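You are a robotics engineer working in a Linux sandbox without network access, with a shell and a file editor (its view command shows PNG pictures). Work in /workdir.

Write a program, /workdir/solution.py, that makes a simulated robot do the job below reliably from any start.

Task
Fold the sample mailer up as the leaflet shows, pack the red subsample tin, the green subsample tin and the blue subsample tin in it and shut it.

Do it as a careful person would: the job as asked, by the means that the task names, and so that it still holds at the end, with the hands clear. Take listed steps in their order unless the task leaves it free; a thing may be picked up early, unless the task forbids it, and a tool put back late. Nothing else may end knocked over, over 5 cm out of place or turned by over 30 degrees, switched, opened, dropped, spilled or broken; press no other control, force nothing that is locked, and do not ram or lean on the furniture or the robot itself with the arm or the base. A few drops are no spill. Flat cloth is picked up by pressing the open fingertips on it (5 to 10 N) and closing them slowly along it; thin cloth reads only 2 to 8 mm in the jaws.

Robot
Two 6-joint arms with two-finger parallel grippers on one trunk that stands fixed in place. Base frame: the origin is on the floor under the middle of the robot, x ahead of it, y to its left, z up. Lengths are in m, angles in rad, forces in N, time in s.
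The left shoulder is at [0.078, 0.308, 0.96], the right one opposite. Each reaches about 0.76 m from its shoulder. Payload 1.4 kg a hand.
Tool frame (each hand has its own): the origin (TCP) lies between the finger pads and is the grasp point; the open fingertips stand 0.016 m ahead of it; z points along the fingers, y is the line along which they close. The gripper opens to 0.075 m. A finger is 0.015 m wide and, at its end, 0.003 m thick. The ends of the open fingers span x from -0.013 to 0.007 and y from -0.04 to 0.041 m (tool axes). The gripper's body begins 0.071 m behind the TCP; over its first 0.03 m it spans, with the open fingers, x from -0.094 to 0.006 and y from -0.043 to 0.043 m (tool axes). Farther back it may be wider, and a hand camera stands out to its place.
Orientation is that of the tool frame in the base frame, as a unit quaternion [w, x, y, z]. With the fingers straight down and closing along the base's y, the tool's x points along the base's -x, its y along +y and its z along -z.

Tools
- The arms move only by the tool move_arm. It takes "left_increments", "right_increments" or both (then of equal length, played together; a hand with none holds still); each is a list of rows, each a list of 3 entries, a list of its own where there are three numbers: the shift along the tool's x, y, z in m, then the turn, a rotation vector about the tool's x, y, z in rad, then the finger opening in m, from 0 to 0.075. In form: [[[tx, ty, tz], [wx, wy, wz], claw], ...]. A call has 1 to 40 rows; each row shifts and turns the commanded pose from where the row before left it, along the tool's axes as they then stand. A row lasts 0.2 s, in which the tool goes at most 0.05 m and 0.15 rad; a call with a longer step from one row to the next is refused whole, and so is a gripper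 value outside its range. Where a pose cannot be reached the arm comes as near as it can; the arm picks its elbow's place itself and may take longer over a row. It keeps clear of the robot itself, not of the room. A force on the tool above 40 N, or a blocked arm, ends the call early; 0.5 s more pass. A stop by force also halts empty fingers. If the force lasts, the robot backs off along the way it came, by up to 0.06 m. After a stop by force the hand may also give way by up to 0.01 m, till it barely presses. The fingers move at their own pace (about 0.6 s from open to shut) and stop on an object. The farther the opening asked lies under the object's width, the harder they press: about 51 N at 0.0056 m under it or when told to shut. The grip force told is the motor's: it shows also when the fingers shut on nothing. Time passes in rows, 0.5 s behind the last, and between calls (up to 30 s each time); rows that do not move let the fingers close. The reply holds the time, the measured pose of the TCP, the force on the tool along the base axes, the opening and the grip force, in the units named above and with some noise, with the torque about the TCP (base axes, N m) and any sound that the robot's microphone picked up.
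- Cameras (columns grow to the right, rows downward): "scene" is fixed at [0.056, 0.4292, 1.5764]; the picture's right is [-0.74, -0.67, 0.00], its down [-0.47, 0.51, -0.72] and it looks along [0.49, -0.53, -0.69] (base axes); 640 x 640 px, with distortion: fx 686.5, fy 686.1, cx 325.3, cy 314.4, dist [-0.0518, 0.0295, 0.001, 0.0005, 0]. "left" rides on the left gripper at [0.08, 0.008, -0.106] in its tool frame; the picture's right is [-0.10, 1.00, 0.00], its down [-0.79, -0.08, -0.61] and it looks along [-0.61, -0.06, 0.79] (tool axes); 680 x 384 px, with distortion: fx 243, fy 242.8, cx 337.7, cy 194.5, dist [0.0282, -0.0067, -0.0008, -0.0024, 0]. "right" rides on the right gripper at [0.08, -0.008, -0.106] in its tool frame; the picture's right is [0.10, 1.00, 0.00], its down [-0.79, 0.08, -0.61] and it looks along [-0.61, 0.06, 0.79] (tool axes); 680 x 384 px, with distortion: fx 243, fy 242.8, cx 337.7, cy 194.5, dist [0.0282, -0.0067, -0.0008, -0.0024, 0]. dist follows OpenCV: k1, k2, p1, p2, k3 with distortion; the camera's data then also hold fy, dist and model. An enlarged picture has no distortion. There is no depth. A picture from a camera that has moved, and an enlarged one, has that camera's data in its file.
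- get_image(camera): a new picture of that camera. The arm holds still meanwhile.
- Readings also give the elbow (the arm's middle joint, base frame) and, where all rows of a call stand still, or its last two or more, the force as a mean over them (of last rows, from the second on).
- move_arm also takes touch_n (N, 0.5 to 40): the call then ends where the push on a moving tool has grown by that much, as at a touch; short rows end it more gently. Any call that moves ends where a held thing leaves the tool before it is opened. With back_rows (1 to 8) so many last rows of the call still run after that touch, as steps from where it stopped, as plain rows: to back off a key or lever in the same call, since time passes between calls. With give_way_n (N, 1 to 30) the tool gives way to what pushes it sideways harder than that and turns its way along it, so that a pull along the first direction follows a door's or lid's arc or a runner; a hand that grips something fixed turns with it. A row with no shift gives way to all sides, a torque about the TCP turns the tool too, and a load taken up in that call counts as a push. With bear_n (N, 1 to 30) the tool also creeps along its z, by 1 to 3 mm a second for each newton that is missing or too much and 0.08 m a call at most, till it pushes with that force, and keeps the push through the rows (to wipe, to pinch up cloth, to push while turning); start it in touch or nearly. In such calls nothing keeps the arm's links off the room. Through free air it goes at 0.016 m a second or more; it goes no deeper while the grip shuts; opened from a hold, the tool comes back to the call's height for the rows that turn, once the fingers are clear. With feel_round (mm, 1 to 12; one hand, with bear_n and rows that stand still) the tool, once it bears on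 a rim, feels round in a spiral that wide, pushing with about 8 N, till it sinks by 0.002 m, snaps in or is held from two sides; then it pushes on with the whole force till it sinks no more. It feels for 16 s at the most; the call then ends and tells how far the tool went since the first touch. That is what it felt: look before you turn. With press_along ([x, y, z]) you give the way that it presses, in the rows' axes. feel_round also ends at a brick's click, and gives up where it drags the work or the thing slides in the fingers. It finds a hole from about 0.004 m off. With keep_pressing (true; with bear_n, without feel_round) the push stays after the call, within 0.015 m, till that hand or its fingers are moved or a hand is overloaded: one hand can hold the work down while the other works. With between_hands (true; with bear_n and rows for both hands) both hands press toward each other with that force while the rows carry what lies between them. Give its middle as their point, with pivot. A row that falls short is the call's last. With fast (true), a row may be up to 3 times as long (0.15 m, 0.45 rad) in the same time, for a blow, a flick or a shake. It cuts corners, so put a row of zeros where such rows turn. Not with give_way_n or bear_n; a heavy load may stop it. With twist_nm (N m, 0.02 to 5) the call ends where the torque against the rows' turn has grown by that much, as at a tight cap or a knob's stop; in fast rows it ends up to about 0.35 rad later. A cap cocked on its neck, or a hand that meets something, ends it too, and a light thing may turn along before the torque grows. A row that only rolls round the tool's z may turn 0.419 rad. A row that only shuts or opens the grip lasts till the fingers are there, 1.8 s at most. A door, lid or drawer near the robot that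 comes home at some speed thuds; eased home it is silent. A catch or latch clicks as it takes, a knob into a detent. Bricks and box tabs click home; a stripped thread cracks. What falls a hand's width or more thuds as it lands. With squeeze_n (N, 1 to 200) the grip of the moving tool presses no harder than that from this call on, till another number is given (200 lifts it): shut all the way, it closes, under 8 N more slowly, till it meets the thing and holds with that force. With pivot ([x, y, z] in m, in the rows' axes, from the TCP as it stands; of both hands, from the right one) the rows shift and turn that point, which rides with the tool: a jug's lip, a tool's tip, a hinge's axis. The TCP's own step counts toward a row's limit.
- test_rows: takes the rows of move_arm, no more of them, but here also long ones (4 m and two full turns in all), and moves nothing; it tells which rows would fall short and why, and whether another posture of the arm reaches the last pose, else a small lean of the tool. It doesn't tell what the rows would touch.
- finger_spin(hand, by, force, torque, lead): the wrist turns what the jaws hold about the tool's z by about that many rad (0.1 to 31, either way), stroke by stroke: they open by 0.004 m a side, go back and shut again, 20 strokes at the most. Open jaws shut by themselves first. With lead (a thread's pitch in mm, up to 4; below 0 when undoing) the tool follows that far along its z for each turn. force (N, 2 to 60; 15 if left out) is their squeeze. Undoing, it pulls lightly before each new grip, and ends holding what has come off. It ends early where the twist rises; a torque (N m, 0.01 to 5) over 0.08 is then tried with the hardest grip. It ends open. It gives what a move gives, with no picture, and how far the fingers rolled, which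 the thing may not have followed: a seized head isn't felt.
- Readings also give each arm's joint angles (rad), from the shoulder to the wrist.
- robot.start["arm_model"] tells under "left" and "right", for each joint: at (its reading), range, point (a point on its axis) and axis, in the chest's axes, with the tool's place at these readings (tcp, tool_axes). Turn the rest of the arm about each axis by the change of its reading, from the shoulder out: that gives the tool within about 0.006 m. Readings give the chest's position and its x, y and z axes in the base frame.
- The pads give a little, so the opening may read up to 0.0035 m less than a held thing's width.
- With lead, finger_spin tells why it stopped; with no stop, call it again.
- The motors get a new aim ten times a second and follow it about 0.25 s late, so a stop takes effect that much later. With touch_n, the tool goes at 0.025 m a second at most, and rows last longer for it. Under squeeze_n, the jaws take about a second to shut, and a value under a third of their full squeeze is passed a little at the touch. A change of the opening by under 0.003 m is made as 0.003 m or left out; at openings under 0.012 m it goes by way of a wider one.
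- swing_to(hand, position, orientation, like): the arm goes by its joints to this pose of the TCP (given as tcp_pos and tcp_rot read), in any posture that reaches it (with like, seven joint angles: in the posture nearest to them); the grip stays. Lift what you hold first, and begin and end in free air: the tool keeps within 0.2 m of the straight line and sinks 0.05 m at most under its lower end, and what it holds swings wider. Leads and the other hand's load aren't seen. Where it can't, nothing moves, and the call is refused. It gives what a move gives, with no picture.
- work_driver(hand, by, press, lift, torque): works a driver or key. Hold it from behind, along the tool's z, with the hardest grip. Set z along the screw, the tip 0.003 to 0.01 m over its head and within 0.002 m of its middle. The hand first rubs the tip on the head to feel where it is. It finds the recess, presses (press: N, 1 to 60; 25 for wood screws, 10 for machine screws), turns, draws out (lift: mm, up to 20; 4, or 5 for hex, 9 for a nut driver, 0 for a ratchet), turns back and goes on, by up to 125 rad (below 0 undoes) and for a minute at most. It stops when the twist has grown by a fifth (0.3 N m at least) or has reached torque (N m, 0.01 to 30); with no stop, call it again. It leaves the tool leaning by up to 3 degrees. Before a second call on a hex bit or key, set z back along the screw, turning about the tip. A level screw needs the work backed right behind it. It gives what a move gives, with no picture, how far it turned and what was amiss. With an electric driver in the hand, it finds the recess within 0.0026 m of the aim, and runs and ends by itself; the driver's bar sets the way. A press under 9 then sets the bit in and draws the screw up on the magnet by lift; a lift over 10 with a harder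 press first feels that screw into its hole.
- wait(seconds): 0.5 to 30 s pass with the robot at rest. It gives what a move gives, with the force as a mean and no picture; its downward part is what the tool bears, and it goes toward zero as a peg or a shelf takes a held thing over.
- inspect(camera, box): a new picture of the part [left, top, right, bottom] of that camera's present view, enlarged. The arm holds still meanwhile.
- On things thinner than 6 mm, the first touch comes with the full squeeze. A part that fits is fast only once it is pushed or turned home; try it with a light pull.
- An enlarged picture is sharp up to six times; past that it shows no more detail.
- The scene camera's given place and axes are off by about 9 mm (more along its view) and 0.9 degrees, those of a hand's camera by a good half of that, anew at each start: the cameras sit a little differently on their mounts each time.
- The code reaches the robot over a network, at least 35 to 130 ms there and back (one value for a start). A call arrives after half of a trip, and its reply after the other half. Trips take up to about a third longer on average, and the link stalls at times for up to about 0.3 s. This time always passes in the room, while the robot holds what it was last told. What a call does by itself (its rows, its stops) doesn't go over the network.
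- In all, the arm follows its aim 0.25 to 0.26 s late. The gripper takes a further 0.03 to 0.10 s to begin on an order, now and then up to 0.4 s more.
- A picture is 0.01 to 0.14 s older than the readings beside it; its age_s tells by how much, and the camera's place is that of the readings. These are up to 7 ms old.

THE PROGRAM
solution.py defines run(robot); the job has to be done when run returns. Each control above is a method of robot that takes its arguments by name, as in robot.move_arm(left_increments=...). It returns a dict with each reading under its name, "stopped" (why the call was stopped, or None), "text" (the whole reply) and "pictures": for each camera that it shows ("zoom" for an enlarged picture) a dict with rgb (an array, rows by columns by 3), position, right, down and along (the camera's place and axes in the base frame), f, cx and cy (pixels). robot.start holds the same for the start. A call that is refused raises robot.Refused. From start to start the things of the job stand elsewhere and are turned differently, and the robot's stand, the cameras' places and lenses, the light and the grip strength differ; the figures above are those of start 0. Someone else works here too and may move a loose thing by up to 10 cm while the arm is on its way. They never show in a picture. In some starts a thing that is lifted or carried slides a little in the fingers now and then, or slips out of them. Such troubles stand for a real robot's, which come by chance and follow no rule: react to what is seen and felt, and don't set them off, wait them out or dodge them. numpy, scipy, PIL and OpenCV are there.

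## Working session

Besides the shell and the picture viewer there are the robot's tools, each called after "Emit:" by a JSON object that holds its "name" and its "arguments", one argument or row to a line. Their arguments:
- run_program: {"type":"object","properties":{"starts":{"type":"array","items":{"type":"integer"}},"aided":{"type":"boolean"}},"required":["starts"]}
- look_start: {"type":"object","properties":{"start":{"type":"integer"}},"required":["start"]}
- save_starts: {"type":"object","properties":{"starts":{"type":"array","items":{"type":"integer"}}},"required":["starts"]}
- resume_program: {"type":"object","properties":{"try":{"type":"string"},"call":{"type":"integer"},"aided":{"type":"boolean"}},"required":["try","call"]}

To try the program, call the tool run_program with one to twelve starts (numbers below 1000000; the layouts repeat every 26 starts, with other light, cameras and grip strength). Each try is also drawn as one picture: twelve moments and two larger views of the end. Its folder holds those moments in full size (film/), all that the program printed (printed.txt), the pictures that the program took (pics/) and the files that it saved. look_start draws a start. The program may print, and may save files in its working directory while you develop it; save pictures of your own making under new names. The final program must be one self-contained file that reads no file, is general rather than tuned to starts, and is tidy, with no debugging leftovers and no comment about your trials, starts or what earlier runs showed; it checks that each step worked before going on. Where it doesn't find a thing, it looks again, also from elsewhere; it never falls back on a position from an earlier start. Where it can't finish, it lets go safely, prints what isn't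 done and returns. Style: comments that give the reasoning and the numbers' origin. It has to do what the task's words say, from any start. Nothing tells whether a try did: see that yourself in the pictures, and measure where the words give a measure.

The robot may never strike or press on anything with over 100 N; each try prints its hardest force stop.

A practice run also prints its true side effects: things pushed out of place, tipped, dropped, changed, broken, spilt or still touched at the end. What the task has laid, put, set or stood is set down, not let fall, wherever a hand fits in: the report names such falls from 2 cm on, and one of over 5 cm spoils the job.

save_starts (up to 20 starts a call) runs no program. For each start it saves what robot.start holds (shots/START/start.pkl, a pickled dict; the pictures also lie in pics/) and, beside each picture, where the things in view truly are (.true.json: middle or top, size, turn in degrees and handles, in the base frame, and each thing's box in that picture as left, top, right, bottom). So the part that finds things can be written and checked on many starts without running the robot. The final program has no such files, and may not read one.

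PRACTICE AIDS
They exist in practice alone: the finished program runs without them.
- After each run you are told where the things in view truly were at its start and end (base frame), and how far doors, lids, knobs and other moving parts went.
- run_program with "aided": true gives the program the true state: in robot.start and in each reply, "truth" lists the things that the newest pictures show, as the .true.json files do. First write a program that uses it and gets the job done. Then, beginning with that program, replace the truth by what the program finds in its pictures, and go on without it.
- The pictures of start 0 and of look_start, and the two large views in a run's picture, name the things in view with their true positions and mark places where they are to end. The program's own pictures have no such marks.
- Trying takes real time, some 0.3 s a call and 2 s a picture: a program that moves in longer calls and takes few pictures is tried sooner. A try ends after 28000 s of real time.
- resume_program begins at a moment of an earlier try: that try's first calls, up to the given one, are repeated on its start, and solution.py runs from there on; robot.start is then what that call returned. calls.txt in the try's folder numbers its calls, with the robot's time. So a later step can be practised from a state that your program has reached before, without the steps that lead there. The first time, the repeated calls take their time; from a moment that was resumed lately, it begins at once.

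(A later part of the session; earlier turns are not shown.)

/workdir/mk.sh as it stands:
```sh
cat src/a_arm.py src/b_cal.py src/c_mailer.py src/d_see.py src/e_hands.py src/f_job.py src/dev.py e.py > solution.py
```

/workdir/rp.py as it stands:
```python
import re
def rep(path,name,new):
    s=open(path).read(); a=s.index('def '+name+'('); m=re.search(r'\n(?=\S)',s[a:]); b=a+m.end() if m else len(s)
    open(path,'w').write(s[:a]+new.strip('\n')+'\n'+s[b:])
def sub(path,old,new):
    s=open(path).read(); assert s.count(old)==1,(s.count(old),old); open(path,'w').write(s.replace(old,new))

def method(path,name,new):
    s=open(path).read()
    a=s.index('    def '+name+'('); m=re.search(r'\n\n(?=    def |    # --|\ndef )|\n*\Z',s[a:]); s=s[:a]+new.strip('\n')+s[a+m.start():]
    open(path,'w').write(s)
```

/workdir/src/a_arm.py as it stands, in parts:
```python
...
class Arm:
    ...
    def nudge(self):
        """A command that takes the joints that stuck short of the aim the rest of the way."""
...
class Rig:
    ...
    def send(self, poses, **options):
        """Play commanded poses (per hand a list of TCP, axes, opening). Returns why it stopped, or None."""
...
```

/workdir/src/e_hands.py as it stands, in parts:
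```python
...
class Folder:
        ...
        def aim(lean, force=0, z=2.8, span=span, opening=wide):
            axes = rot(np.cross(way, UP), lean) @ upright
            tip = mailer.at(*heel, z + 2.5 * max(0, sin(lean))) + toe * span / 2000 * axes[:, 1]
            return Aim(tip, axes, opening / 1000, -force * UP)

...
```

```bash
cd /workdir; python3 - <<'E'
from rp import method
method('src/a_arm.py','settle','''
    def settle(self, hand):
        """Take up what friction has left of the way to the aim. A joint that comes unstuck jumps by
        2 mm or more, so this takes some tries. A hand that stays far off is held off by something."""
        arm, misses = self.arms[hand], []
        while len(misses) < 4:
            misses.append(arm.tip - arm.aim.tip)
            far = np.linalg.norm(misses[-1])
            if far < 0.0022 or len(misses) > 2 and far > max(0.005, 3 * np.linalg.norm(misses[-1] - misses[-2])):
                return
            self.send({hand: [arm.nudge() + (arm.aim.opening,)]})
''')
E
sh mk.sh; python3 mock.py 7 | cut -c1-200; tail -c 300 src/a_arm.py | cat -A | tail -3
```

```text
7 ok calls 470 time 1054 rows 3401 pics 102
            if far < 0.0022 or len(misses) > 2 and far > max(0.005, 3 * np.linalg.norm(misses[-1] - misses[-2])):$
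                return$
            self.send({hand: [arm.nudge() + (arm.aim.opening,)]})$
```

Emit:
{"name": "run_program", "arguments": {
  "starts": [111,113,120,130,131,132,133,134,135,136],
  "aided": true
}}

```text
start 111: the program ran to its end; ended at 1473 s after 851 calls; force stops 0; side effects: none; picture: runs/144_start111/film.png
truly, at the start (base frame, m): sample mailer middle [0.431, -0.236, 0.741], turned -79.0 degrees; subsample tin middle [0.626, -0.026, 0.749], turned 157.0 degrees; sample mailer inside top [0.435, -0.236, 0.743], turned -79.0 degrees; subsample tin middle [0.658, 0.099, 0.749], turned 166.0 degrees; subsample tin middle [0.379, -0.482, 0.749], turned 156.0 degrees; sample mailer right front ear middle [0.375, -0.362, 0.741], turned to -0.0 degrees (shut 90.0, open 0.0); sample mailer front wall middle [0.352, -0.252, 0.741], turned to 0.0 degrees (shut 90.0, open 0.0); sample mailer right outer wall middle [0.454, -0.357, 0.741], turned to -0.0 degrees (shut 90.0, open 0.0); sample mailer right wall top middle [0.461, -0.388, 0.741], turned to -0.0 degrees (shut 90.0, open 0.0); sample mailer right inner wall middle [0.467, -0.419, 0.741], turned to -0.0 degrees (shut 90.0, open 0.0); sample mailer left front ear middle [0.332, -0.141, 0.741], turned to -0.0 degrees (shut 90.0, open 0.0); sample mailer right back ear middle [0.53, -0.332, 0.741], turned to 0.0 degrees (shut 90.0, open 0.0); sample mailer back wall middle [0.51, -0.221, 0.741], turned to -0.0 degrees (shut 90.0, open 0.0); sample mailer left outer wall middle [0.408, -0.116, 0.741], turned to -0.0 degrees (shut 90.0, open 0.0); sample mailer left wall top middle [0.402, -0.084, 0.741], turned to -0.0 degrees (shut 90.0, open 0.0); sample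 mailer left back ear middle [0.488, -0.111, 0.741], turned to 0.0 degrees (shut 90.0, open 0.0)
truly, at the end (base frame, m): sample mailer middle [0.422, -0.033, 0.741], turned -95.0 degrees; subsample tin middle [0.419, -0.03, 0.752], turned 96.0 degrees; sample mailer inside top [0.426, -0.033, 0.743], turned -95.0 degrees; subsample tin middle [0.424, 0.018, 0.752], turned 91.0 degrees; subsample tin middle [0.413, -0.076, 0.752], turned -89.0 degrees; sample mailer right wall top middle [0.413, -0.122, 0.799], turned to 94.0 degrees (shut 90.0, open 0.0); sample mailer left wall top middle [0.43, 0.057, 0.799], turned to 94.1 degrees (shut 90.0, open 0.0); sample mailer left front ear middle [0.401, 0.06, 0.769], turned to 89.4 degrees (shut 90.0, open 0.0); sample mailer right outer wall middle [0.413, -0.126, 0.771], turned to 89.5 degrees (shut 90.0, open 0.0); sample mailer right front ear middle [0.384, -0.12, 0.769], turned to 89.4 degrees (shut 90.0, open 0.0); sample mailer right inner wall middle [0.413, -0.119, 0.771], turned to 85.3 degrees (shut 90.0, open 0.0); sample mailer left outer wall middle [0.43, 0.061, 0.771], turned to 89.5 degrees (shut 90.0, open 0.0); sample mailer right lid wing middle [0.415, -0.113, 0.776], turned to 94.8 degrees (shut 90.0, open 0.0); sample mailer left inner wall middle [0.43, 0.053, 0.771], turned to 85.2 degrees (shut 90.0, open 0.0); sample mailer left lid wing middle [0.43, 0.047, 0.776], turned to 95.9 degrees (shut 90.0, open 0.0); sample mailer lid middle [0.422, -0.033, 0.797], turned to 91.5 degrees (shut 90.0, open 0.0)
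truly, parts that move: sample mailer right front ear turns from 90 (shut) to 0 (open) degrees: -0 at the start, -0 to 138 on the way, 89.4 at the end; sample mailer front wall turns from 90 (shut) to 0 (open) degrees: 0 at the start, 0 to 102 on the way, 89.3 at the end; sample mailer right outer wall turns from 90 (shut) to 0 (open) degrees: -0 at the start, -0.2 to 90.5 on the way, 89.5 at the end; sample mailer right wall top turns from 90 (shut) to 0 (open) degrees: -0 at the start, -0.8 to 98.4 on the way, 94 at the end; sample mailer right inner wall turns from 90 (shut) to 0 (open) degrees: -0 at the start, -0 to 111.3 on the way, 85.3 at the end; sample mailer left front ear turns from 90 (shut) to 0 (open) degrees: -0 at the start, -0 to 134.7 on the way, 89.4 at the end; sample mailer right back ear turns from 90 (shut) to 0 (open) degrees: 0 at the start, -71.2 to 136.8 on the way, 89.5 at the end; sample mailer back wall turns from 90 (shut) to 0 (open) degrees: -0 at the start, -0.1 to 160.4 on the way, 91.2 at the end

start 113: the program ran to its end; ended at 1417 s after 807 calls; force stops 0; side effects: none; picture: runs/144_start113/film.png
truly, at the start (base frame, m): sample mailer middle [0.477, -0.241, 0.741], turned 59.0 degrees; subsample tin middle [0.621, 0.099, 0.749], turned 81.0 degrees; sample mailer inside top [0.474, -0.239, 0.743], turned 59.0 degrees; subsample tin middle [0.444, 0.213, 0.749], turned -40.0 degrees; subsample tin middle [0.562, -0.471, 0.749], turned -156.0 degrees; sample mailer tuck flap middle [0.276, -0.121, 0.741], turned to -0.0 degrees (shut 90.0, open 0.0); sample mailer right lid wing middle [0.393, -0.071, 0.741], turned to 0.0 degrees (shut 90.0, open 0.0); sample mailer left lid wing middle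 [0.287, -0.248, 0.741], turned to 0.0 degrees (shut 90.0, open 0.0); sample mailer lid middle [0.341, -0.159, 0.741], turned to -0.0 degrees (shut 90.0, open 0.0); sample mailer left back ear middle [0.352, -0.297, 0.741], turned to 0.0 degrees (shut 90.0, open 0.0); sample mailer back wall middle [0.408, -0.2, 0.741], turned to -0.0 degrees (shut 90.0, open 0.0); sample mailer left outer wall middle [0.414, -0.346, 0.741], turned to -0.0 degrees (shut 90.0, open 0.0); sample mailer left wall top middle [0.398, -0.374, 0.741], turned to 0.0 degrees (shut 90.0, open 0.0); sample mailer right back ear middle [0.467, -0.104, 0.741], turned to 0.0 degrees (shut 90.0, open 0.0); sample mailer left inner wall middle [0.382, -0.401, 0.741], turned to 0.0 degrees (shut 90.0, open 0.0); sample mailer left front ear middle [0.487, -0.378, 0.741], turned to -0.0 degrees (shut 90.0, open 0.0)
truly, at the end (base frame, m): sample mailer middle [0.413, -0.037, 0.741], turned -95.0 degrees; subsample tin middle [0.414, -0.039, 0.752], turned 7.0 degrees; sample mailer inside top [0.417, -0.037, 0.743], turned -95.0 degrees; subsample tin middle [0.415, 0.011, 0.752], turned -121.0 degrees; subsample tin middle [0.405, -0.085, 0.752], turned -54.0 degrees; sample mailer right wall top middle [0.406, -0.127, 0.799], turned to 93.5 degrees (shut 90.0, open 0.0); sample mailer left wall top middle [0.421, 0.053, 0.799], turned to 92.1 degrees (shut 90.0, open 0.0); sample mailer right front ear middle [0.377, -0.124, 0.769], turned to 89.4 degrees (shut 90.0, open 0.0); sample mailer right outer wall middle [0.406, -0.13, 0.771], turned to 89.5 degrees (shut 90.0, open 0.0); sample mailer left front ear middle [0.391, 0.055, 0.769], turned to 89.4 degrees (shut 90.0, open 0.0); sample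 mailer right inner wall middle [0.406, -0.123, 0.771], turned to 85.8 degrees (shut 90.0, open 0.0); sample mailer right lid wing middle [0.408, -0.117, 0.776], turned to 94.2 degrees (shut 90.0, open 0.0); sample mailer left outer wall middle [0.421, 0.056, 0.771], turned to 89.5 degrees (shut 90.0, open 0.0); sample mailer left inner wall middle [0.42, 0.049, 0.771], turned to 87.2 degrees (shut 90.0, open 0.0); sample mailer left lid wing middle [0.421, 0.043, 0.776], turned to 94.3 degrees (shut 90.0, open 0.0); sample mailer lid middle [0.414, -0.037, 0.797], turned to 91.5 degrees (shut 90.0, open 0.0)
truly, parts that move: sample mailer tuck flap turns from 90 (shut) to 0 (open) degrees: -0 at the start, -0 to 120.8 on the way, 88.1 at the end; sample mailer right lid wing turns from 90 (shut) to 0 (open) degrees: 0 at the start, -22.4 to 160 on the way, 94.2 at the end; sample mailer left lid wing turns from 90 (shut) to 0 (open) degrees: 0 at the start, -0.1 to 160.8 on the way, 94.3 at the end; sample mailer lid turns from 90 (shut) to 0 (open) degrees: -0 at the start, -45.2 to 91.5 on the way, 91.5 at the end; sample mailer left back ear turns from 90 (shut) to 0 (open) degrees: 0 at the start, -70.6 to 133.1 on the way, 89.4 at the end; sample mailer back wall turns from 90 (shut) to 0 (open) degrees: -0 at the start, -0.1 to 160.2 on the way, 91.2 at the end; sample mailer left outer wall turns from 90 (shut) to 0 (open) degrees: -0 at the start, -0.2 to 90.5 on the way, 89.5 at the end; sample mailer left wall top turns from 90 (shut) to 0 (open) degrees: 0 at the start, -0.7 to 95 on the way, 92.1 at the end

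start 120: the program ran to its end; ended at 1439 s after 788 calls; force stops 0; side effects: none; picture: runs/144_start120/film.png
truly, at the start (base frame, m): sample mailer middle [0.463, -0.224, 0.741], turned 165.0 degrees; subsample tin middle [0.456, 0.127, 0.749], turned -116.0 degrees; sample mailer inside top [0.461, -0.227, 0.743], turned 165.0 degrees; subsample tin middle [0.514, -0.038, 0.749], turned -82.0 degrees; subsample tin middle [0.653, -0.468, 0.749], turned 108.0 degrees; sample mailer right back ear middle [0.333, -0.27, 0.741], turned to 0.0 degrees (shut 90.0, open 0.0); sample mailer right wall top middle [0.313, -0.183, 0.741], turned to -0.0 degrees (shut 90.0, open 0.0); sample mailer right outer wall middle [0.344, -0.191, 0.741], turned to -0.0 degrees (shut 90.0, open 0.0); sample mailer right inner wall middle [0.283, -0.174, 0.741], turned to -0.0 degrees (shut 90.0, open 0.0); sample mailer right lid wing middle [0.321, -0.35, 0.741], turned to 0.0 degrees (shut 90.0, open 0.0); sample mailer back wall middle [0.441, -0.301, 0.741], turned to -0.0 degrees (shut 90.0, open 0.0); sample mailer right front ear middle [0.375, -0.118, 0.741], turned to -0.0 degrees (shut 90.0, open 0.0); sample mailer lid middle [0.42, -0.377, 0.741], turned to -0.0 degrees (shut 90.0, open 0.0); sample mailer front wall middle [0.484, -0.146, 0.741], turned to 0.0 degrees (shut 90.0, open 0.0); sample mailer tuck flap middle [0.401, -0.45, 0.741], turned to -0.0 degrees (shut 90.0, open 0.0); sample mailer left back ear middle [0.55, -0.33, 0.741], turned to 0.0 degrees (shut 90.0, open 0.0)
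truly, at the end (base frame, m): sample mailer middle [0.423, -0.038, 0.741], turned -96.0 degrees; subsample tin middle [0.423, 0.011, 0.752], turned 174.0 degrees; sample mailer inside top [0.427, -0.038, 0.743], turned -96.0 degrees; subsample tin middle [0.423, -0.035, 0.752], turned -29.0 degrees; subsample tin middle [0.415, -0.087, 0.752], turned -152.0 degrees; sample mailer right wall top middle [0.413, -0.128, 0.799], turned to 93.5 degrees (shut 90.0, open 0.0); sample mailer left wall top middle [0.432, 0.052, 0.799], turned to 93.8 degrees (shut 90.0, open 0.0); sample mailer right outer wall middle [0.413, -0.131, 0.771], turned to 89.5 degrees (shut 90.0, open 0.0); sample mailer right front ear middle [0.384, -0.124, 0.769], turned to 89.4 degrees (shut 90.0, open 0.0); sample mailer right inner wall middle [0.414, -0.124, 0.771], turned to 85.8 degrees (shut 90.0, open 0.0); sample mailer right lid wing middle [0.415, -0.118, 0.776], turned to 93.6 degrees (shut 90.0, open 0.0); sample mailer left front ear middle [0.403, 0.055, 0.769], turned to 89.4 degrees (shut 90.0, open 0.0); sample mailer left outer wall middle [0.432, 0.055, 0.771], turned to 89.5 degrees (shut 90.0, open 0.0); sample mailer left inner wall middle [0.432, 0.048, 0.771], turned to 85.4 degrees (shut 90.0, open 0.0); sample mailer left lid wing middle [0.432, 0.042, 0.776], turned to 94.6 degrees (shut 90.0, open 0.0); sample mailer lid middle [0.423, -0.038, 0.797], turned to 91.5 degrees (shut 90.0, open 0.0)
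truly, parts that move: sample mailer right back ear turns from 90 (shut) to 0 (open) degrees: 0 at the start, -73 to 135.8 on the way, 89.5 at the end; sample mailer right wall top turns from 90 (shut) to 0 (open) degrees: -0 at the start, -1.1 to 94.9 on the way, 93.5 at the end; sample mailer right outer wall turns from 90 (shut) to 0 (open) degrees: -0 at the start, -0.1 to 90.5 on the way, 89.5 at the end; sample mailer right inner wall turns from 90 (shut) to 0 (open) degrees: -0 at the start, -0 to 111.1 on the way, 85.8 at the end; sample mailer right lid wing turns from 90 (shut) to 0 (open) degrees: 0 at the start, -20 to 161.2 on the way, 93.6 at the end; sample mailer back wall turns from 90 (shut) to 0 (open) degrees: -0 at the start, -0.1 to 160.9 on the way, 91.2 at the end; sample mailer right front ear turns from 90 (shut) to 0 (open) degrees: -0 at the start, -0.1 to 134.9 on the way, 89.4 at the end; sample mailer lid turns from 90 (shut) to 0 (open) degrees: -0 at the start, -43.2 to 91.5 on the way, 91.5 at the end

start 130: the program ran to its end; ended at 1327 s after 723 calls; force stops 0; side effects: none; picture: runs/144_start130/film.png
truly, at the start (base frame, m): sample mailer middle [0.474, -0.143, 0.741], turned -88.0 degrees; subsample tin middle [0.545, 0.081, 0.749], turned 179.0 degrees; sample mailer inside top [0.478, -0.143, 0.743], turned -88.0 degrees; subsample tin middle [0.511, 0.187, 0.749], turned 0.0 degrees; subsample tin middle [0.594, -0.366, 0.749], turned 173.0 degrees; sample mailer right front ear middle [0.398, -0.258, 0.741], turned to -0.0 degrees (shut 90.0, open 0.0); sample mailer front wall middle [0.394, -0.146, 0.741], turned to -0.0 degrees (shut 90.0, open 0.0); sample mailer right outer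 wall middle [0.477, -0.266, 0.741], turned to -0.0 degrees (shut 90.0, open 0.0); sample mailer right wall top middle [0.478, -0.298, 0.741], turned to -0.0 degrees (shut 90.0, open 0.0); sample mailer right inner wall middle [0.479, -0.33, 0.741], turned to 0.0 degrees (shut 90.0, open 0.0); sample mailer right back ear middle [0.556, -0.253, 0.741], turned to 0.0 degrees (shut 90.0, open 0.0); sample mailer left front ear middle [0.392, -0.033, 0.741], turned to -0.0 degrees (shut 90.0, open 0.0); sample mailer back wall middle [0.555, -0.141, 0.741], turned to -0.0 degrees (shut 90.0, open 0.0); sample mailer left outer wall middle [0.47, -0.021, 0.741], turned to -0.0 degrees (shut 90.0, open 0.0); sample mailer left wall top middle [0.469, 0.012, 0.741], turned to -0.0 degrees (shut 90.0, open 0.0); sample mailer right lid wing middle [0.637, -0.242, 0.741], turned to 0.0 degrees (shut 90.0, open 0.0)
truly, at the end (base frame, m): sample mailer middle [0.444, -0.038, 0.741], turned -92.0 degrees; subsample tin middle [0.442, -0.037, 0.752], turned 115.0 degrees; sample mailer inside top [0.448, -0.038, 0.743], turned -92.0 degrees; subsample tin middle [0.443, 0.014, 0.752], turned -77.0 degrees; subsample tin middle [0.441, -0.089, 0.752], turned -93.0 degrees; sample mailer right wall top middle [0.44, -0.128, 0.799], turned to 93.8 degrees (shut 90.0, open 0.0); sample mailer left wall top middle [0.447, 0.052, 0.799], turned to 93.7 degrees (shut 90.0, open 0.0); sample mailer right front ear middle [0.41, -0.127, 0.769], turned to 89.4 degrees (shut 90.0, open 0.0); sample mailer right outer wall middle [0.44, -0.131, 0.771], turned to 89.5 degrees (shut 90.0, open 0.0); sample mailer left front ear middle [0.418, 0.054, 0.769], turned to 89.4 degrees (shut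 90.0, open 0.0); sample mailer right inner wall middle [0.44, -0.124, 0.771], turned to 85.5 degrees (shut 90.0, open 0.0); sample mailer right lid wing middle [0.441, -0.118, 0.776], turned to 95.4 degrees (shut 90.0, open 0.0); sample mailer left outer wall middle [0.448, 0.056, 0.771], turned to 89.5 degrees (shut 90.0, open 0.0); sample mailer left inner wall middle [0.447, 0.049, 0.771], turned to 85.5 degrees (shut 90.0, open 0.0); sample mailer left lid wing middle [0.448, 0.043, 0.776], turned to 92.9 degrees (shut 90.0, open 0.0); sample mailer lid middle [0.444, -0.038, 0.797], turned to 91.5 degrees (shut 90.0, open 0.0)
truly, parts that move: sample mailer right front ear turns from 90 (shut) to 0 (open) degrees: -0 at the start, -0 to 140.6 on the way, 89.4 at the end; sample mailer front wall turns from 90 (shut) to 0 (open) degrees: -0 at the start, -0 to 102.3 on the way, 89.3 at the end; sample mailer right outer wall turns from 90 (shut) to 0 (open) degrees: -0 at the start, -0.1 to 90.5 on the way, 89.5 at the end; sample mailer right wall top turns from 90 (shut) to 0 (open) degrees: -0 at the start, -1 to 99 on the way, 93.8 at the end; sample mailer right inner wall turns from 90 (shut) to 0 (open) degrees: 0 at the start, 0 to 111.6 on the way, 85.5 at the end; sample mailer right back ear turns from 90 (shut) to 0 (open) degrees: 0 at the start, -73 to 132.5 on the way, 89.5 at the end; sample mailer left front ear turns from 90 (shut) to 0 (open) degrees: -0 at the start, -0 to 133.7 on the way, 89.4 at the end; sample mailer back wall turns from 90 (shut) to 0 (open) degrees: -0 at the start, -0.1 to 161 on the way, 91.2 at the end

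start 131: the program ran to its end; ended at 1347 s after 715 calls; force stops 0; side effects: none; picture: runs/144_start131/film.png
truly, at the start (base frame, m): sample mailer middle [0.463, 0.139, 0.741], turned -122.0 degrees; subsample tin middle [0.721, 0.241, 0.749], turned -27.0 degrees; sample mailer inside top [0.466, 0.137, 0.743], turned -122.0 degrees; subsample tin middle [0.544, 0.466, 0.749], turned 164.0 degrees; subsample tin middle [0.571, -0.214, 0.749], turned 26.0 degrees; sample mailer right inner wall middle [0.364, -0.019, 0.741], turned to -0.0 degrees (shut 90.0, open 0.0); sample mailer right wall top middle [0.381, 0.008, 0.741], turned to -0.0 degrees (shut 90.0, open 0.0); sample mailer right front ear middle [0.336, 0.086, 0.741], turned to -0.0 degrees (shut 90.0, open 0.0); sample mailer left front ear middle [0.455, 0.277, 0.741], turned to -0.0 degrees (shut 90.0, open 0.0); sample mailer right outer wall middle [0.398, 0.035, 0.741], turned to -0.0 degrees (shut 90.0, open 0.0); sample mailer front wall middle [0.395, 0.182, 0.741], turned to 0.0 degrees (shut 90.0, open 0.0); sample mailer right back ear middle [0.47, 0.002, 0.741], turned to 0.0 degrees (shut 90.0, open 0.0); sample mailer left outer wall middle [0.528, 0.243, 0.741], turned to -0.0 degrees (shut 90.0, open 0.0); sample mailer left wall top middle [0.545, 0.271, 0.741], turned to -0.0 degrees (shut 90.0, open 0.0); sample mailer left inner wall middle [0.562, 0.297, 0.741], turned to -0.0 degrees (shut 90.0, open 0.0); sample mailer right lid wing middle [0.544, -0.033, 0.741], turned to 0.0 degrees (shut 90.0, open 0.0)
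truly, at the end (base frame, m): sample mailer middle [0.416, -0.038, 0.741], turned -94.0 degrees; subsample tin middle [0.414, -0.04, 0.752], turned -113.0 degrees; sample mailer inside top [0.42, -0.038, 0.743], turned -94.0 degrees; subsample tin middle [0.415, 0.01, 0.752], turned 53.0 degrees; subsample tin middle [0.409, -0.09, 0.752], turned 99.0 degrees; sample mailer right wall top middle [0.409, -0.128, 0.799], turned to 93.6 degrees (shut 90.0, open 0.0); sample mailer left wall top middle [0.423, 0.052, 0.799], turned to 93.7 degrees (shut 90.0, open 0.0); sample mailer right front ear middle [0.38, -0.126, 0.769], turned to 89.4 degrees (shut 90.0, open 0.0); sample mailer right outer wall middle [0.409, -0.131, 0.771], turned to 89.5 degrees (shut 90.0, open 0.0); sample mailer left front ear middle [0.394, 0.054, 0.769], turned to 89.4 degrees (shut 90.0, open 0.0); sample mailer right inner wall middle [0.41, -0.124, 0.771], turned to 85.7 degrees (shut 90.0, open 0.0); sample mailer right lid wing middle [0.411, -0.118, 0.776], turned to 94.8 degrees (shut 90.0, open 0.0); sample mailer left outer wall middle [0.424, 0.055, 0.771], turned to 89.5 degrees (shut 90.0, open 0.0); sample mailer left inner wall middle [0.423, 0.048, 0.771], turned to 85.6 degrees (shut 90.0, open 0.0); sample mailer left lid wing middle [0.424, 0.042, 0.776], turned to 94.9 degrees (shut 90.0, open 0.0); sample mailer lid middle [0.417, -0.038, 0.797], turned to 91.5 degrees (shut 90.0, open 0.0)
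truly, parts that move: sample mailer right inner wall turns from 90 (shut) to 0 (open) degrees: -0 at the start, -0 to 111.4 on the way, 85.7 at the end; sample mailer right wall top turns from 90 (shut) to 0 (open) degrees: -0 at the start, -1 to 95.9 on the way, 93.6 at the end; sample mailer right front ear turns from 90 (shut) to 0 (open) degrees: -0 at the start, -0 to 141.9 on the way, 89.4 at the end; sample mailer left front ear turns from 90 (shut) to 0 (open) degrees: -0 at the start, -0 to 139.4 on the way, 89.4 at the end; sample mailer right outer wall turns from 90 (shut) to 0 (open) degrees: -0 at the start, -0.1 to 90.5 on the way, 89.5 at the end; sample mailer front wall turns from 90 (shut) to 0 (open) degrees: 0 at the start, 0 to 101.8 on the way, 89.3 at the end; sample mailer right back ear turns from 90 (shut) to 0 (open) degrees: 0 at the start, -74.2 to 137.3 on the way, 89.5 at the end; sample mailer left outer wall turns from 90 (shut) to 0 (open) degrees: -0 at the start, -0.1 to 90.5 on the way, 89.5 at the end

start 132: the program ran to its end; ended at 673 s after 398 calls; force stops 8, the hardest at 40 N; side effects: none; picture: runs/144_start132/film.png
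truly, at the start (base frame, m): sample mailer middle [0.401, -0.128, 0.741], turned -103.0 degrees; subsample tin middle [0.583, 0.07, 0.749], turned -150.0 degrees; sample mailer inside top [0.405, -0.129, 0.743], turned -103.0 degrees; subsample tin middle [0.53, 0.172, 0.749], turned 168.0 degrees; subsample tin middle [0.588, -0.329, 0.749], turned 92.0 degrees; sample mailer right front ear middle [0.298, -0.219, 0.741], turned to -0.0 degrees (shut 90.0, open 0.0); sample mailer right outer wall middle [0.373, -0.247, 0.741], turned to -0.0 degrees (shut 90.0, open 0.0); sample mailer right wall top middle [0.365, -0.279, 0.741], turned to -0.0 degrees (shut 90.0, open 0.0); sample mailer right inner wall middle [0.358, -0.309, 0.741], turned to -0.0 degrees (shut 90.0, open 0.0); sample mailer front wall middle [0.323, -0.11, 0.741], turned to 0.0 degrees (shut 90.0, open 0.0); sample mailer right back ear middle [0.452, -0.256, 0.741], turned to 0.0 degrees (shut 90.0, open 0.0); sample mailer back wall middle [0.479, -0.147, 0.741], turned to -0.0 degrees (shut 90.0, open 0.0); sample mailer right lid wing middle [0.533, -0.265, 0.741], turned to 0.0 degrees (shut 90.0, open 0.0); sample mailer left front ear middle [0.35, 0.0, 0.741], turned to -0.0 degrees (shut 90.0, open 0.0); sample mailer lid middle [0.556, -0.165, 0.741], turned to -0.0 degrees (shut 90.0, open 0.0); sample mailer left outer wall middle [0.429, -0.009, 0.741], turned to -0.0 degrees (shut 90.0, open 0.0)
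truly, at the end (base frame, m): sample mailer middle [0.443, -0.032, 0.741], turned -86.0 degrees; subsample tin middle [0.607, 0.243, 0.749], turned -132.0 degrees; sample mailer inside top [0.447, -0.032, 0.743], turned -86.0 degrees; subsample tin middle [0.522, 0.325, 0.749], turned -174.0 degrees; subsample tin middle [0.588, -0.329, 0.749], turned 92.0 degrees; sample mailer left inner wall middle [0.431, 0.153, 0.748], turned to 13.3 degrees (shut 90.0, open 0.0); sample mailer right inner wall middle [0.455, -0.218, 0.748], turned to 13.0 degrees (shut 90.0, open 0.0); sample mailer right front ear middle [0.372, -0.15, 0.745], turned to 0.1 degrees (shut 90.0, open 0.0); sample mailer right wall top middle [0.453, -0.187, 0.742], turned to -0.7 degrees (shut 90.0, open 0.0); sample mailer left wall top middle [0.433, 0.122, 0.742], turned to -0.7 degrees (shut 90.0, open 0.0); sample mailer left front ear middle [0.357, 0.075, 0.745], turned to -0.0 degrees (shut 90.0, open 0.0); sample mailer right outer wall middle [0.451, -0.155, 0.742], turned to 0.1 degrees (shut 90.0, open 0.0); sample mailer left outer wall middle [0.435, 0.09, 0.742], turned to 0.4 degrees (shut 90.0, open 0.0); sample mailer left back ear middle [0.51, 0.085, 0.756], turned to 1.2 degrees (shut 90.0, open 0.0); sample mailer right back ear middle [0.525, -0.14, 0.755], turned to 0.5 degrees (shut 90.0, open 0.0); sample mailer front wall middle [0.363, -0.038, 0.745], turned to 7.6 degrees (shut 90.0, open 0.0)
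truly, parts that move: sample mailer right front ear turns from 90 (shut) to 0 (open) degrees: -0 at the start, -0 to 0.1 on the way, 0.1 at the end; sample mailer right outer wall turns from 90 (shut) to 0 (open) degrees: -0 at the start, -0.1 to 1.8 on the way, 0.1 at the end; sample mailer right wall top turns from 90 (shut) to 0 (open) degrees: -0 at the start, -0.8 to 2.6 on the way, -0.7 at the end; sample mailer right inner wall turns from 90 (shut) to 0 (open) degrees: -0 at the start, -0 to 38.1 on the way, 13 at the end; sample mailer front wall turns from 90 (shut) to 0 (open) degrees: 0 at the start, 0 to 19.6 on the way, 7.6 at the end; sample mailer right back ear turns from 90 (shut) to 0 (open) degrees: 0 at the start, 0 to 0.6 on the way, 0.5 at the end; sample mailer back wall turns from 90 (shut) to 0 (open) degrees: -0 at the start, -0 to 75 on the way, 30 at the end; sample mailer right lid wing turns from 90 (shut) to 0 (open) degrees: 0 at the start, 0 to 0.4 on the way, 0.4 at the end

start 133: the program ran to its end; ended at 1342 s after 736 calls; force stops 0; side effects: none; picture: runs/144_start133/film.png
truly, at the start (base frame, m): sample mailer middle [0.466, -0.072, 0.741], turned -98.0 degrees; subsample tin middle [0.501, 0.233, 0.749], turned 121.0 degrees; sample mailer inside top [0.47, -0.072, 0.743], turned -98.0 degrees; subsample tin middle [0.524, 0.308, 0.749], turned -115.0 degrees; subsample tin middle [0.641, -0.327, 0.749], turned -10.0 degrees; sample mailer right front ear middle [0.373, -0.172, 0.741], turned to -0.0 degrees (shut 90.0, open 0.0); sample mailer front wall middle [0.387, -0.061, 0.741], turned to 0.0 degrees (shut 90.0, open 0.0); sample mailer right outer wall middle [0.45, -0.193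, 0.741], turned to -0.0 degrees (shut 90.0, open 0.0); sample mailer right wall top middle [0.445, -0.225, 0.741], turned to -0.0 degrees (shut 90.0, open 0.0); sample mailer right inner wall middle [0.441, -0.256, 0.741], turned to -0.0 degrees (shut 90.0, open 0.0); sample mailer left front ear middle [0.403, 0.05, 0.741], turned to -0.0 degrees (shut 90.0, open 0.0); sample mailer right back ear middle [0.529, -0.194, 0.741], turned to 0.0 degrees (shut 90.0, open 0.0); sample mailer left inner wall middle [0.492, 0.113, 0.741], turned to -0.0 degrees (shut 90.0, open 0.0); sample mailer left wall top middle [0.487, 0.082, 0.741], turned to -0.0 degrees (shut 90.0, open 0.0); sample mailer left outer wall middle [0.483, 0.05, 0.741], turned to -0.0 degrees (shut 90.0, open 0.0); sample mailer back wall middle [0.546, -0.083, 0.741], turned to -0.0 degrees (shut 90.0, open 0.0)
truly, at the end (base frame, m): sample mailer middle [0.417, -0.036, 0.741], turned -95.0 degrees; subsample tin middle [0.416, -0.036, 0.752], turned 37.0 degrees; sample mailer inside top [0.421, -0.036, 0.743], turned -95.0 degrees; subsample tin middle [0.42, 0.012, 0.752], turned 150.0 degrees; subsample tin middle [0.409, -0.086, 0.752], turned 74.0 degrees; sample mailer right wall top middle [0.409, -0.125, 0.799], turned to 93.8 degrees (shut 90.0, open 0.0); sample mailer right front ear middle [0.379, -0.123, 0.769], turned to 89.4 degrees (shut 90.0, open 0.0); sample mailer left wall top middle [0.425, 0.054, 0.799], turned to 93.6 degrees (shut 90.0, open 0.0); sample mailer right outer wall middle [0.408, -0.129, 0.771], turned to 89.5 degrees (shut 90.0, open 0.0); sample mailer right inner wall middle [0.409, -0.122, 0.771], turned to 85.5 degrees (shut 90.0, open 0.0); sample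 mailer right lid wing middle [0.411, -0.116, 0.776], turned to 94.2 degrees (shut 90.0, open 0.0); sample mailer left front ear middle [0.396, 0.057, 0.769], turned to 89.4 degrees (shut 90.0, open 0.0); sample mailer left outer wall middle [0.426, 0.058, 0.771], turned to 89.5 degrees (shut 90.0, open 0.0); sample mailer left inner wall middle [0.425, 0.05, 0.771], turned to 85.6 degrees (shut 90.0, open 0.0); sample mailer left lid wing middle [0.425, 0.044, 0.776], turned to 94.5 degrees (shut 90.0, open 0.0); sample mailer lid middle [0.417, -0.036, 0.797], turned to 91.5 degrees (shut 90.0, open 0.0)
truly, parts that move: sample mailer right front ear turns from 90 (shut) to 0 (open) degrees: -0 at the start, -0 to 137.9 on the way, 89.4 at the end; sample mailer front wall turns from 90 (shut) to 0 (open) degrees: 0 at the start, 0 to 104.7 on the way, 89.3 at the end; sample mailer right outer wall turns from 90 (shut) to 0 (open) degrees: -0 at the start, -0.1 to 90.6 on the way, 89.5 at the end; sample mailer right wall top turns from 90 (shut) to 0 (open) degrees: -0 at the start, -0.9 to 98.3 on the way, 93.8 at the end; sample mailer right inner wall turns from 90 (shut) to 0 (open) degrees: -0 at the start, -0 to 108 on the way, 85.5 at the end; sample mailer left front ear turns from 90 (shut) to 0 (open) degrees: -0 at the start, -0 to 140.9 on the way, 89.4 at the end; sample mailer right back ear turns from 90 (shut) to 0 (open) degrees: 0 at the start, -74.3 to 138.2 on the way, 89.5 at the end; sample mailer left inner wall turns from 90 (shut) to 0 (open) degrees: -0 at the start, -0 to 111.2 on the way, 85.6 at the end

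start 134: the program ran to its end; ended at 1429 s after 790 calls; force stops 0; side effects: none; picture: runs/144_start134/film.png
truly, at the start (base frame, m): sample mailer middle [0.371, -0.073, 0.741], turned -80.0 degrees; subsample tin middle [0.492, 0.24, 0.749], turned 175.0 degrees; sample mailer inside top [0.375, -0.073, 0.743], turned -80.0 degrees; subsample tin middle [0.472, 0.141, 0.749], turned 151.0 degrees; subsample tin middle [0.467, -0.323, 0.749], turned -48.0 degrees; sample mailer left front ear middle [0.274, 0.023, 0.741], turned to -0.0 degrees (shut 90.0, open 0.0); sample mailer left wall top middle [0.344, 0.079, 0.741], turned to -0.0 degrees (shut 90.0, open 0.0); sample mailer left inner wall middle [0.338, 0.11, 0.741], turned to -0.0 degrees (shut 90.0, open 0.0); sample mailer front wall middle [0.292, -0.088, 0.741], turned to 0.0 degrees (shut 90.0, open 0.0); sample mailer left outer wall middle [0.35, 0.047, 0.741], turned to -0.0 degrees (shut 90.0, open 0.0); sample mailer right front ear middle [0.313, -0.198, 0.741], turned to -0.0 degrees (shut 90.0, open 0.0); sample mailer left back ear middle [0.429, 0.051, 0.741], turned to 0.0 degrees (shut 90.0, open 0.0); sample mailer right outer wall middle [0.393, -0.194, 0.741], turned to -0.0 degrees (shut 90.0, open 0.0); sample mailer right wall top middle [0.399, -0.226, 0.741], turned to -0.0 degrees (shut 90.0, open 0.0); sample mailer back wall middle [0.451, -0.059, 0.741], turned to -0.0 degrees (shut 90.0, open 0.0); sample mailer right inner wall middle [0.404, -0.257, 0.741], turned to -0.0 degrees (shut 90.0, open 0.0)
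truly, at the end (base frame, m): sample mailer middle [0.414, -0.033, 0.741], turned -93.0 degrees; subsample tin middle [0.412, -0.033, 0.752], turned 90.0 degrees; sample mailer inside top [0.418, -0.033, 0.743], turned -93.0 degrees; subsample tin middle [0.414, 0.018, 0.752], turned 78.0 degrees; subsample tin middle [0.408, -0.081, 0.752], turned 39.0 degrees; sample mailer right wall top middle [0.408, -0.123, 0.799], turned to 93.5 degrees (shut 90.0, open 0.0); sample mailer left wall top middle [0.419, 0.057, 0.799], turned to 93.5 degrees (shut 90.0, open 0.0); sample mailer right front ear middle [0.379, -0.121, 0.769], turned to 89.4 degrees (shut 90.0, open 0.0); sample mailer right outer wall middle [0.408, -0.126, 0.771], turned to 89.5 degrees (shut 90.0, open 0.0); sample mailer right inner wall middle [0.409, -0.119, 0.771], turned to 85.8 degrees (shut 90.0, open 0.0); sample mailer right lid wing middle [0.41, -0.113, 0.776], turned to 93.7 degrees (shut 90.0, open 0.0); sample mailer left outer wall middle [0.419, 0.061, 0.771], turned to 89.5 degrees (shut 90.0, open 0.0); sample mailer left inner wall middle [0.419, 0.054, 0.771], turned to 85.8 degrees (shut 90.0, open 0.0); sample mailer left lid wing middle [0.42, 0.047, 0.776], turned to 96.9 degrees (shut 90.0, open 0.0); sample mailer lid middle [0.414, -0.033, 0.797], turned to 91.5 degrees (shut 90.0, open 0.0); sample mailer front wall middle [0.362, -0.029, 0.77], turned to 89.3 degrees (shut 90.0, open 0.0)
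truly, parts that move: sample mailer left front ear turns from 90 (shut) to 0 (open) degrees: -0 at the start, -0 to 138.2 on the way, 89.4 at the end; sample mailer left wall top turns from 90 (shut) to 0 (open) degrees: -0 at the start, -1 to 94.7 on the way, 93.5 at the end; sample mailer left inner wall turns from 90 (shut) to 0 (open) degrees: -0 at the start, -0 to 111.4 on the way, 85.8 at the end; sample mailer front wall turns from 90 (shut) to 0 (open) degrees: 0 at the start, 0 to 104.9 on the way, 89.3 at the end; sample mailer left outer wall turns from 90 (shut) to 0 (open) degrees: -0 at the start, -0.1 to 90.4 on the way, 89.5 at the end; sample mailer right front ear turns from 90 (shut) to 0 (open) degrees: -0 at the start, -0 to 141.3 on the way, 89.4 at the end; sample mailer left back ear turns from 90 (shut) to 0 (open) degrees: 0 at the start, -47.2 to 135.9 on the way, 89.5 at the end; sample mailer right outer wall turns from 90 (shut) to 0 (open) degrees: -0 at the start, -0.1 to 90.4 on the way, 89.5 at the end

start 135: the program ran to its end; ended at 1334 s after 762 calls; force stops 0; side effects: none; picture: runs/144_start135/film.png
truly, at the start (base frame, m): sample mailer middle [0.412, -0.148, 0.741], turned -98.0 degrees; subsample tin middle [0.417, 0.148, 0.749], turned -19.0 degrees; sample mailer inside top [0.416, -0.148, 0.743], turned -98.0 degrees; subsample tin middle [0.615, 0.015, 0.749], turned 25.0 degrees; subsample tin middle [0.436, -0.438, 0.749], turned 172.0 degrees; sample mailer left front ear middle [0.349, -0.026, 0.741], turned to -0.0 degrees (shut 90.0, open 0.0); sample mailer right wall top middle [0.391, -0.301, 0.741], turned to -0.0 degrees (shut 90.0, open 0.0); sample mailer right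 inner wall middle [0.386, -0.332, 0.741], turned to -0.0 degrees (shut 90.0, open 0.0); sample mailer right outer wall middle [0.395, -0.269, 0.741], turned to -0.0 degrees (shut 90.0, open 0.0); sample mailer right front ear middle [0.318, -0.248, 0.741], turned to -0.0 degrees (shut 90.0, open 0.0); sample mailer left wall top middle [0.433, 0.006, 0.741], turned to -0.0 degrees (shut 90.0, open 0.0); sample mailer left inner wall middle [0.437, 0.037, 0.741], turned to -0.0 degrees (shut 90.0, open 0.0); sample mailer right back ear middle [0.475, -0.27, 0.741], turned to 0.0 degrees (shut 90.0, open 0.0); sample mailer left outer wall middle [0.428, -0.026, 0.741], turned to -0.0 degrees (shut 90.0, open 0.0); sample mailer front wall middle [0.332, -0.137, 0.741], turned to 0.0 degrees (shut 90.0, open 0.0); sample mailer back wall middle [0.492, -0.159, 0.741], turned to -0.0 degrees (shut 90.0, open 0.0)
truly, at the end (base frame, m): sample mailer middle [0.415, -0.042, 0.741], turned -96.0 degrees; subsample tin middle [0.416, -0.041, 0.752], turned -91.0 degrees; sample mailer inside top [0.419, -0.043, 0.743], turned -96.0 degrees; subsample tin middle [0.415, 0.008, 0.752], turned -42.0 degrees; subsample tin middle [0.405, -0.092, 0.752], turned -89.0 degrees; sample mailer right wall top middle [0.405, -0.132, 0.799], turned to 93.5 degrees (shut 90.0, open 0.0); sample mailer left wall top middle [0.425, 0.048, 0.799], turned to 93.7 degrees (shut 90.0, open 0.0); sample mailer right outer wall middle [0.405, -0.135, 0.771], turned to 89.5 degrees (shut 90.0, open 0.0); sample mailer right front ear middle [0.376, -0.129, 0.769], turned to 89.4 degrees (shut 90.0, open 0.0); sample mailer right inner wall middle [0.406, -0.128, 0.771], turned to 85.8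 degrees (shut 90.0, open 0.0); sample mailer right lid wing middle [0.408, -0.122, 0.776], turned to 94.3 degrees (shut 90.0, open 0.0); sample mailer left front ear middle [0.396, 0.051, 0.769], turned to 89.4 degrees (shut 90.0, open 0.0); sample mailer left outer wall middle [0.425, 0.051, 0.771], turned to 89.5 degrees (shut 90.0, open 0.0); sample mailer left inner wall middle [0.425, 0.044, 0.771], turned to 85.6 degrees (shut 90.0, open 0.0); sample mailer left lid wing middle [0.425, 0.037, 0.776], turned to 94.9 degrees (shut 90.0, open 0.0); sample mailer lid middle [0.416, -0.042, 0.797], turned to 91.5 degrees (shut 90.0, open 0.0)
truly, parts that move: sample mailer left front ear turns from 90 (shut) to 0 (open) degrees: -0 at the start, -0 to 135.5 on the way, 89.4 at the end; sample mailer right wall top turns from 90 (shut) to 0 (open) degrees: -0 at the start, -0.9 to 94.8 on the way, 93.5 at the end; sample mailer right inner wall turns from 90 (shut) to 0 (open) degrees: -0 at the start, -0 to 110.6 on the way, 85.8 at the end; sample mailer right outer wall turns from 90 (shut) to 0 (open) degrees: -0 at the start, -0.1 to 90.4 on the way, 89.5 at the end; sample mailer right front ear turns from 90 (shut) to 0 (open) degrees: -0 at the start, -0 to 137.3 on the way, 89.4 at the end; sample mailer left wall top turns from 90 (shut) to 0 (open) degrees: -0 at the start, -1 to 95 on the way, 93.7 at the end; sample mailer left inner wall turns from 90 (shut) to 0 (open) degrees: -0 at the start, -0 to 111.3 on the way, 85.6 at the end; sample mailer right back ear turns from 90 (shut) to 0 (open) degrees: 0 at the start, -62.6 to 133.7 on the way, 89.5 at the end

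start 136: the program ran to its end; ended at 1383 s after 769 calls; force stops 0; side effects: none; picture: runs/144_start136/film.png
truly, at the start (base frame, m): sample mailer middle [0.418, 0.04, 0.741], turned -91.0 degrees; subsample tin middle [0.558, 0.263, 0.749], turned 108.0 degrees; sample mailer inside top [0.422, 0.04, 0.743], turned -91.0 degrees; subsample tin middle [0.688, 0.297, 0.749], turned 148.0 degrees; subsample tin middle [0.597, -0.231, 0.749], turned 139.0 degrees; sample mailer right front ear middle [0.338, -0.071, 0.741], turned to -0.0 degrees (shut 90.0, open 0.0); sample mailer front wall middle [0.338, 0.041, 0.741], turned to -0.0 degrees (shut 90.0, open 0.0); sample mailer right outer wall middle [0.417, -0.082, 0.741], turned to -0.0 degrees (shut 90.0, open 0.0); sample mailer right wall top middle [0.417, -0.115, 0.741], turned to -0.0 degrees (shut 90.0, open 0.0); sample mailer right inner wall middle [0.416, -0.146, 0.741], turned to -0.0 degrees (shut 90.0, open 0.0); sample mailer left front ear middle [0.34, 0.153, 0.741], turned to -0.0 degrees (shut 90.0, open 0.0); sample mailer left inner wall middle [0.42, 0.227, 0.741], turned to -0.0 degrees (shut 90.0, open 0.0); sample mailer left wall top middle [0.419, 0.195, 0.741], turned to -0.0 degrees (shut 90.0, open 0.0); sample mailer left outer wall middle [0.419, 0.163, 0.741], turned to -0.0 degrees (shut 90.0, open 0.0); sample mailer right back ear middle [0.496, -0.073, 0.741], turned to 0.0 degrees (shut 90.0, open 0.0); sample mailer left back ear middle [0.498, 0.152, 0.741], turned to 0.0 degrees (shut 90.0, open 0.0)
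truly, at the end (base frame, m): sample mailer middle [0.419, -0.036, 0.741], turned -95.0 degrees; subsample tin middle [0.415, -0.035, 0.752], turned 19.0 degrees; sample mailer inside top [0.423, -0.036, 0.743], turned -95.0 degrees; subsample tin middle [0.418, 0.014, 0.752], turned 56.0 degrees; subsample tin middle [0.412, -0.081, 0.752], turned -144.0 degrees; sample mailer right wall top middle [0.41, -0.126, 0.799], turned to 93.8 degrees (shut 90.0, open 0.0); sample mailer right outer wall middle [0.41, -0.129, 0.771], turned to 89.5 degrees (shut 90.0, open 0.0); sample mailer left wall top middle [0.427, 0.054, 0.799], turned to 93.9 degrees (shut 90.0, open 0.0); sample mailer right front ear middle [0.381, -0.123, 0.769], turned to 89.4 degrees (shut 90.0, open 0.0); sample mailer right inner wall middle [0.411, -0.122, 0.771], turned to 85.5 degrees (shut 90.0, open 0.0); sample mailer right lid wing middle [0.412, -0.116, 0.776], turned to 95.4 degrees (shut 90.0, open 0.0); sample mailer left front ear middle [0.397, 0.056, 0.769], turned to 89.4 degrees (shut 90.0, open 0.0); sample mailer left outer wall middle [0.427, 0.057, 0.771], turned to 89.5 degrees (shut 90.0, open 0.0); sample mailer left inner wall middle [0.426, 0.05, 0.771], turned to 85.4 degrees (shut 90.0, open 0.0); sample mailer left lid wing middle [0.427, 0.043, 0.776], turned to 95.6 degrees (shut 90.0, open 0.0); sample mailer lid middle [0.419, -0.036, 0.797], turned to 91.5 degrees (shut 90.0, open 0.0)
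truly, parts that move: sample mailer right front ear turns from 90 (shut) to 0 (open) degrees: -0 at the start, -0 to 144.1 on the way, 89.4 at the end; sample mailer front wall turns from 90 (shut) to 0 (open) degrees: -0 at the start, -0 to 106 on the way, 89.3 at the end; sample mailer right outer wall turns from 90 (shut) to 0 (open) degrees: -0 at the start, -0.1 to 90.5 on the way, 89.5 at the end; sample mailer right wall top turns from 90 (shut) to 0 (open) degrees: -0 at the start, -1 to 94.9 on the way, 93.8 at the end; sample mailer right inner wall turns from 90 (shut) to 0 (open) degrees: -0 at the start, -0 to 111.3 on the way, 85.5 at the end; sample mailer left front ear turns from 90 (shut) to 0 (open) degrees: -0 at the start, -0 to 131.2 on the way, 89.4 at the end; sample mailer left inner wall turns from 90 (shut) to 0 (open) degrees: -0 at the start, -0 to 109.7 on the way, 85.4 at the end; sample mailer left wall top turns from 90 (shut) to 0 (open) degrees: -0 at the start, -0.6 to 95 on the way, 93.9 at the end
```

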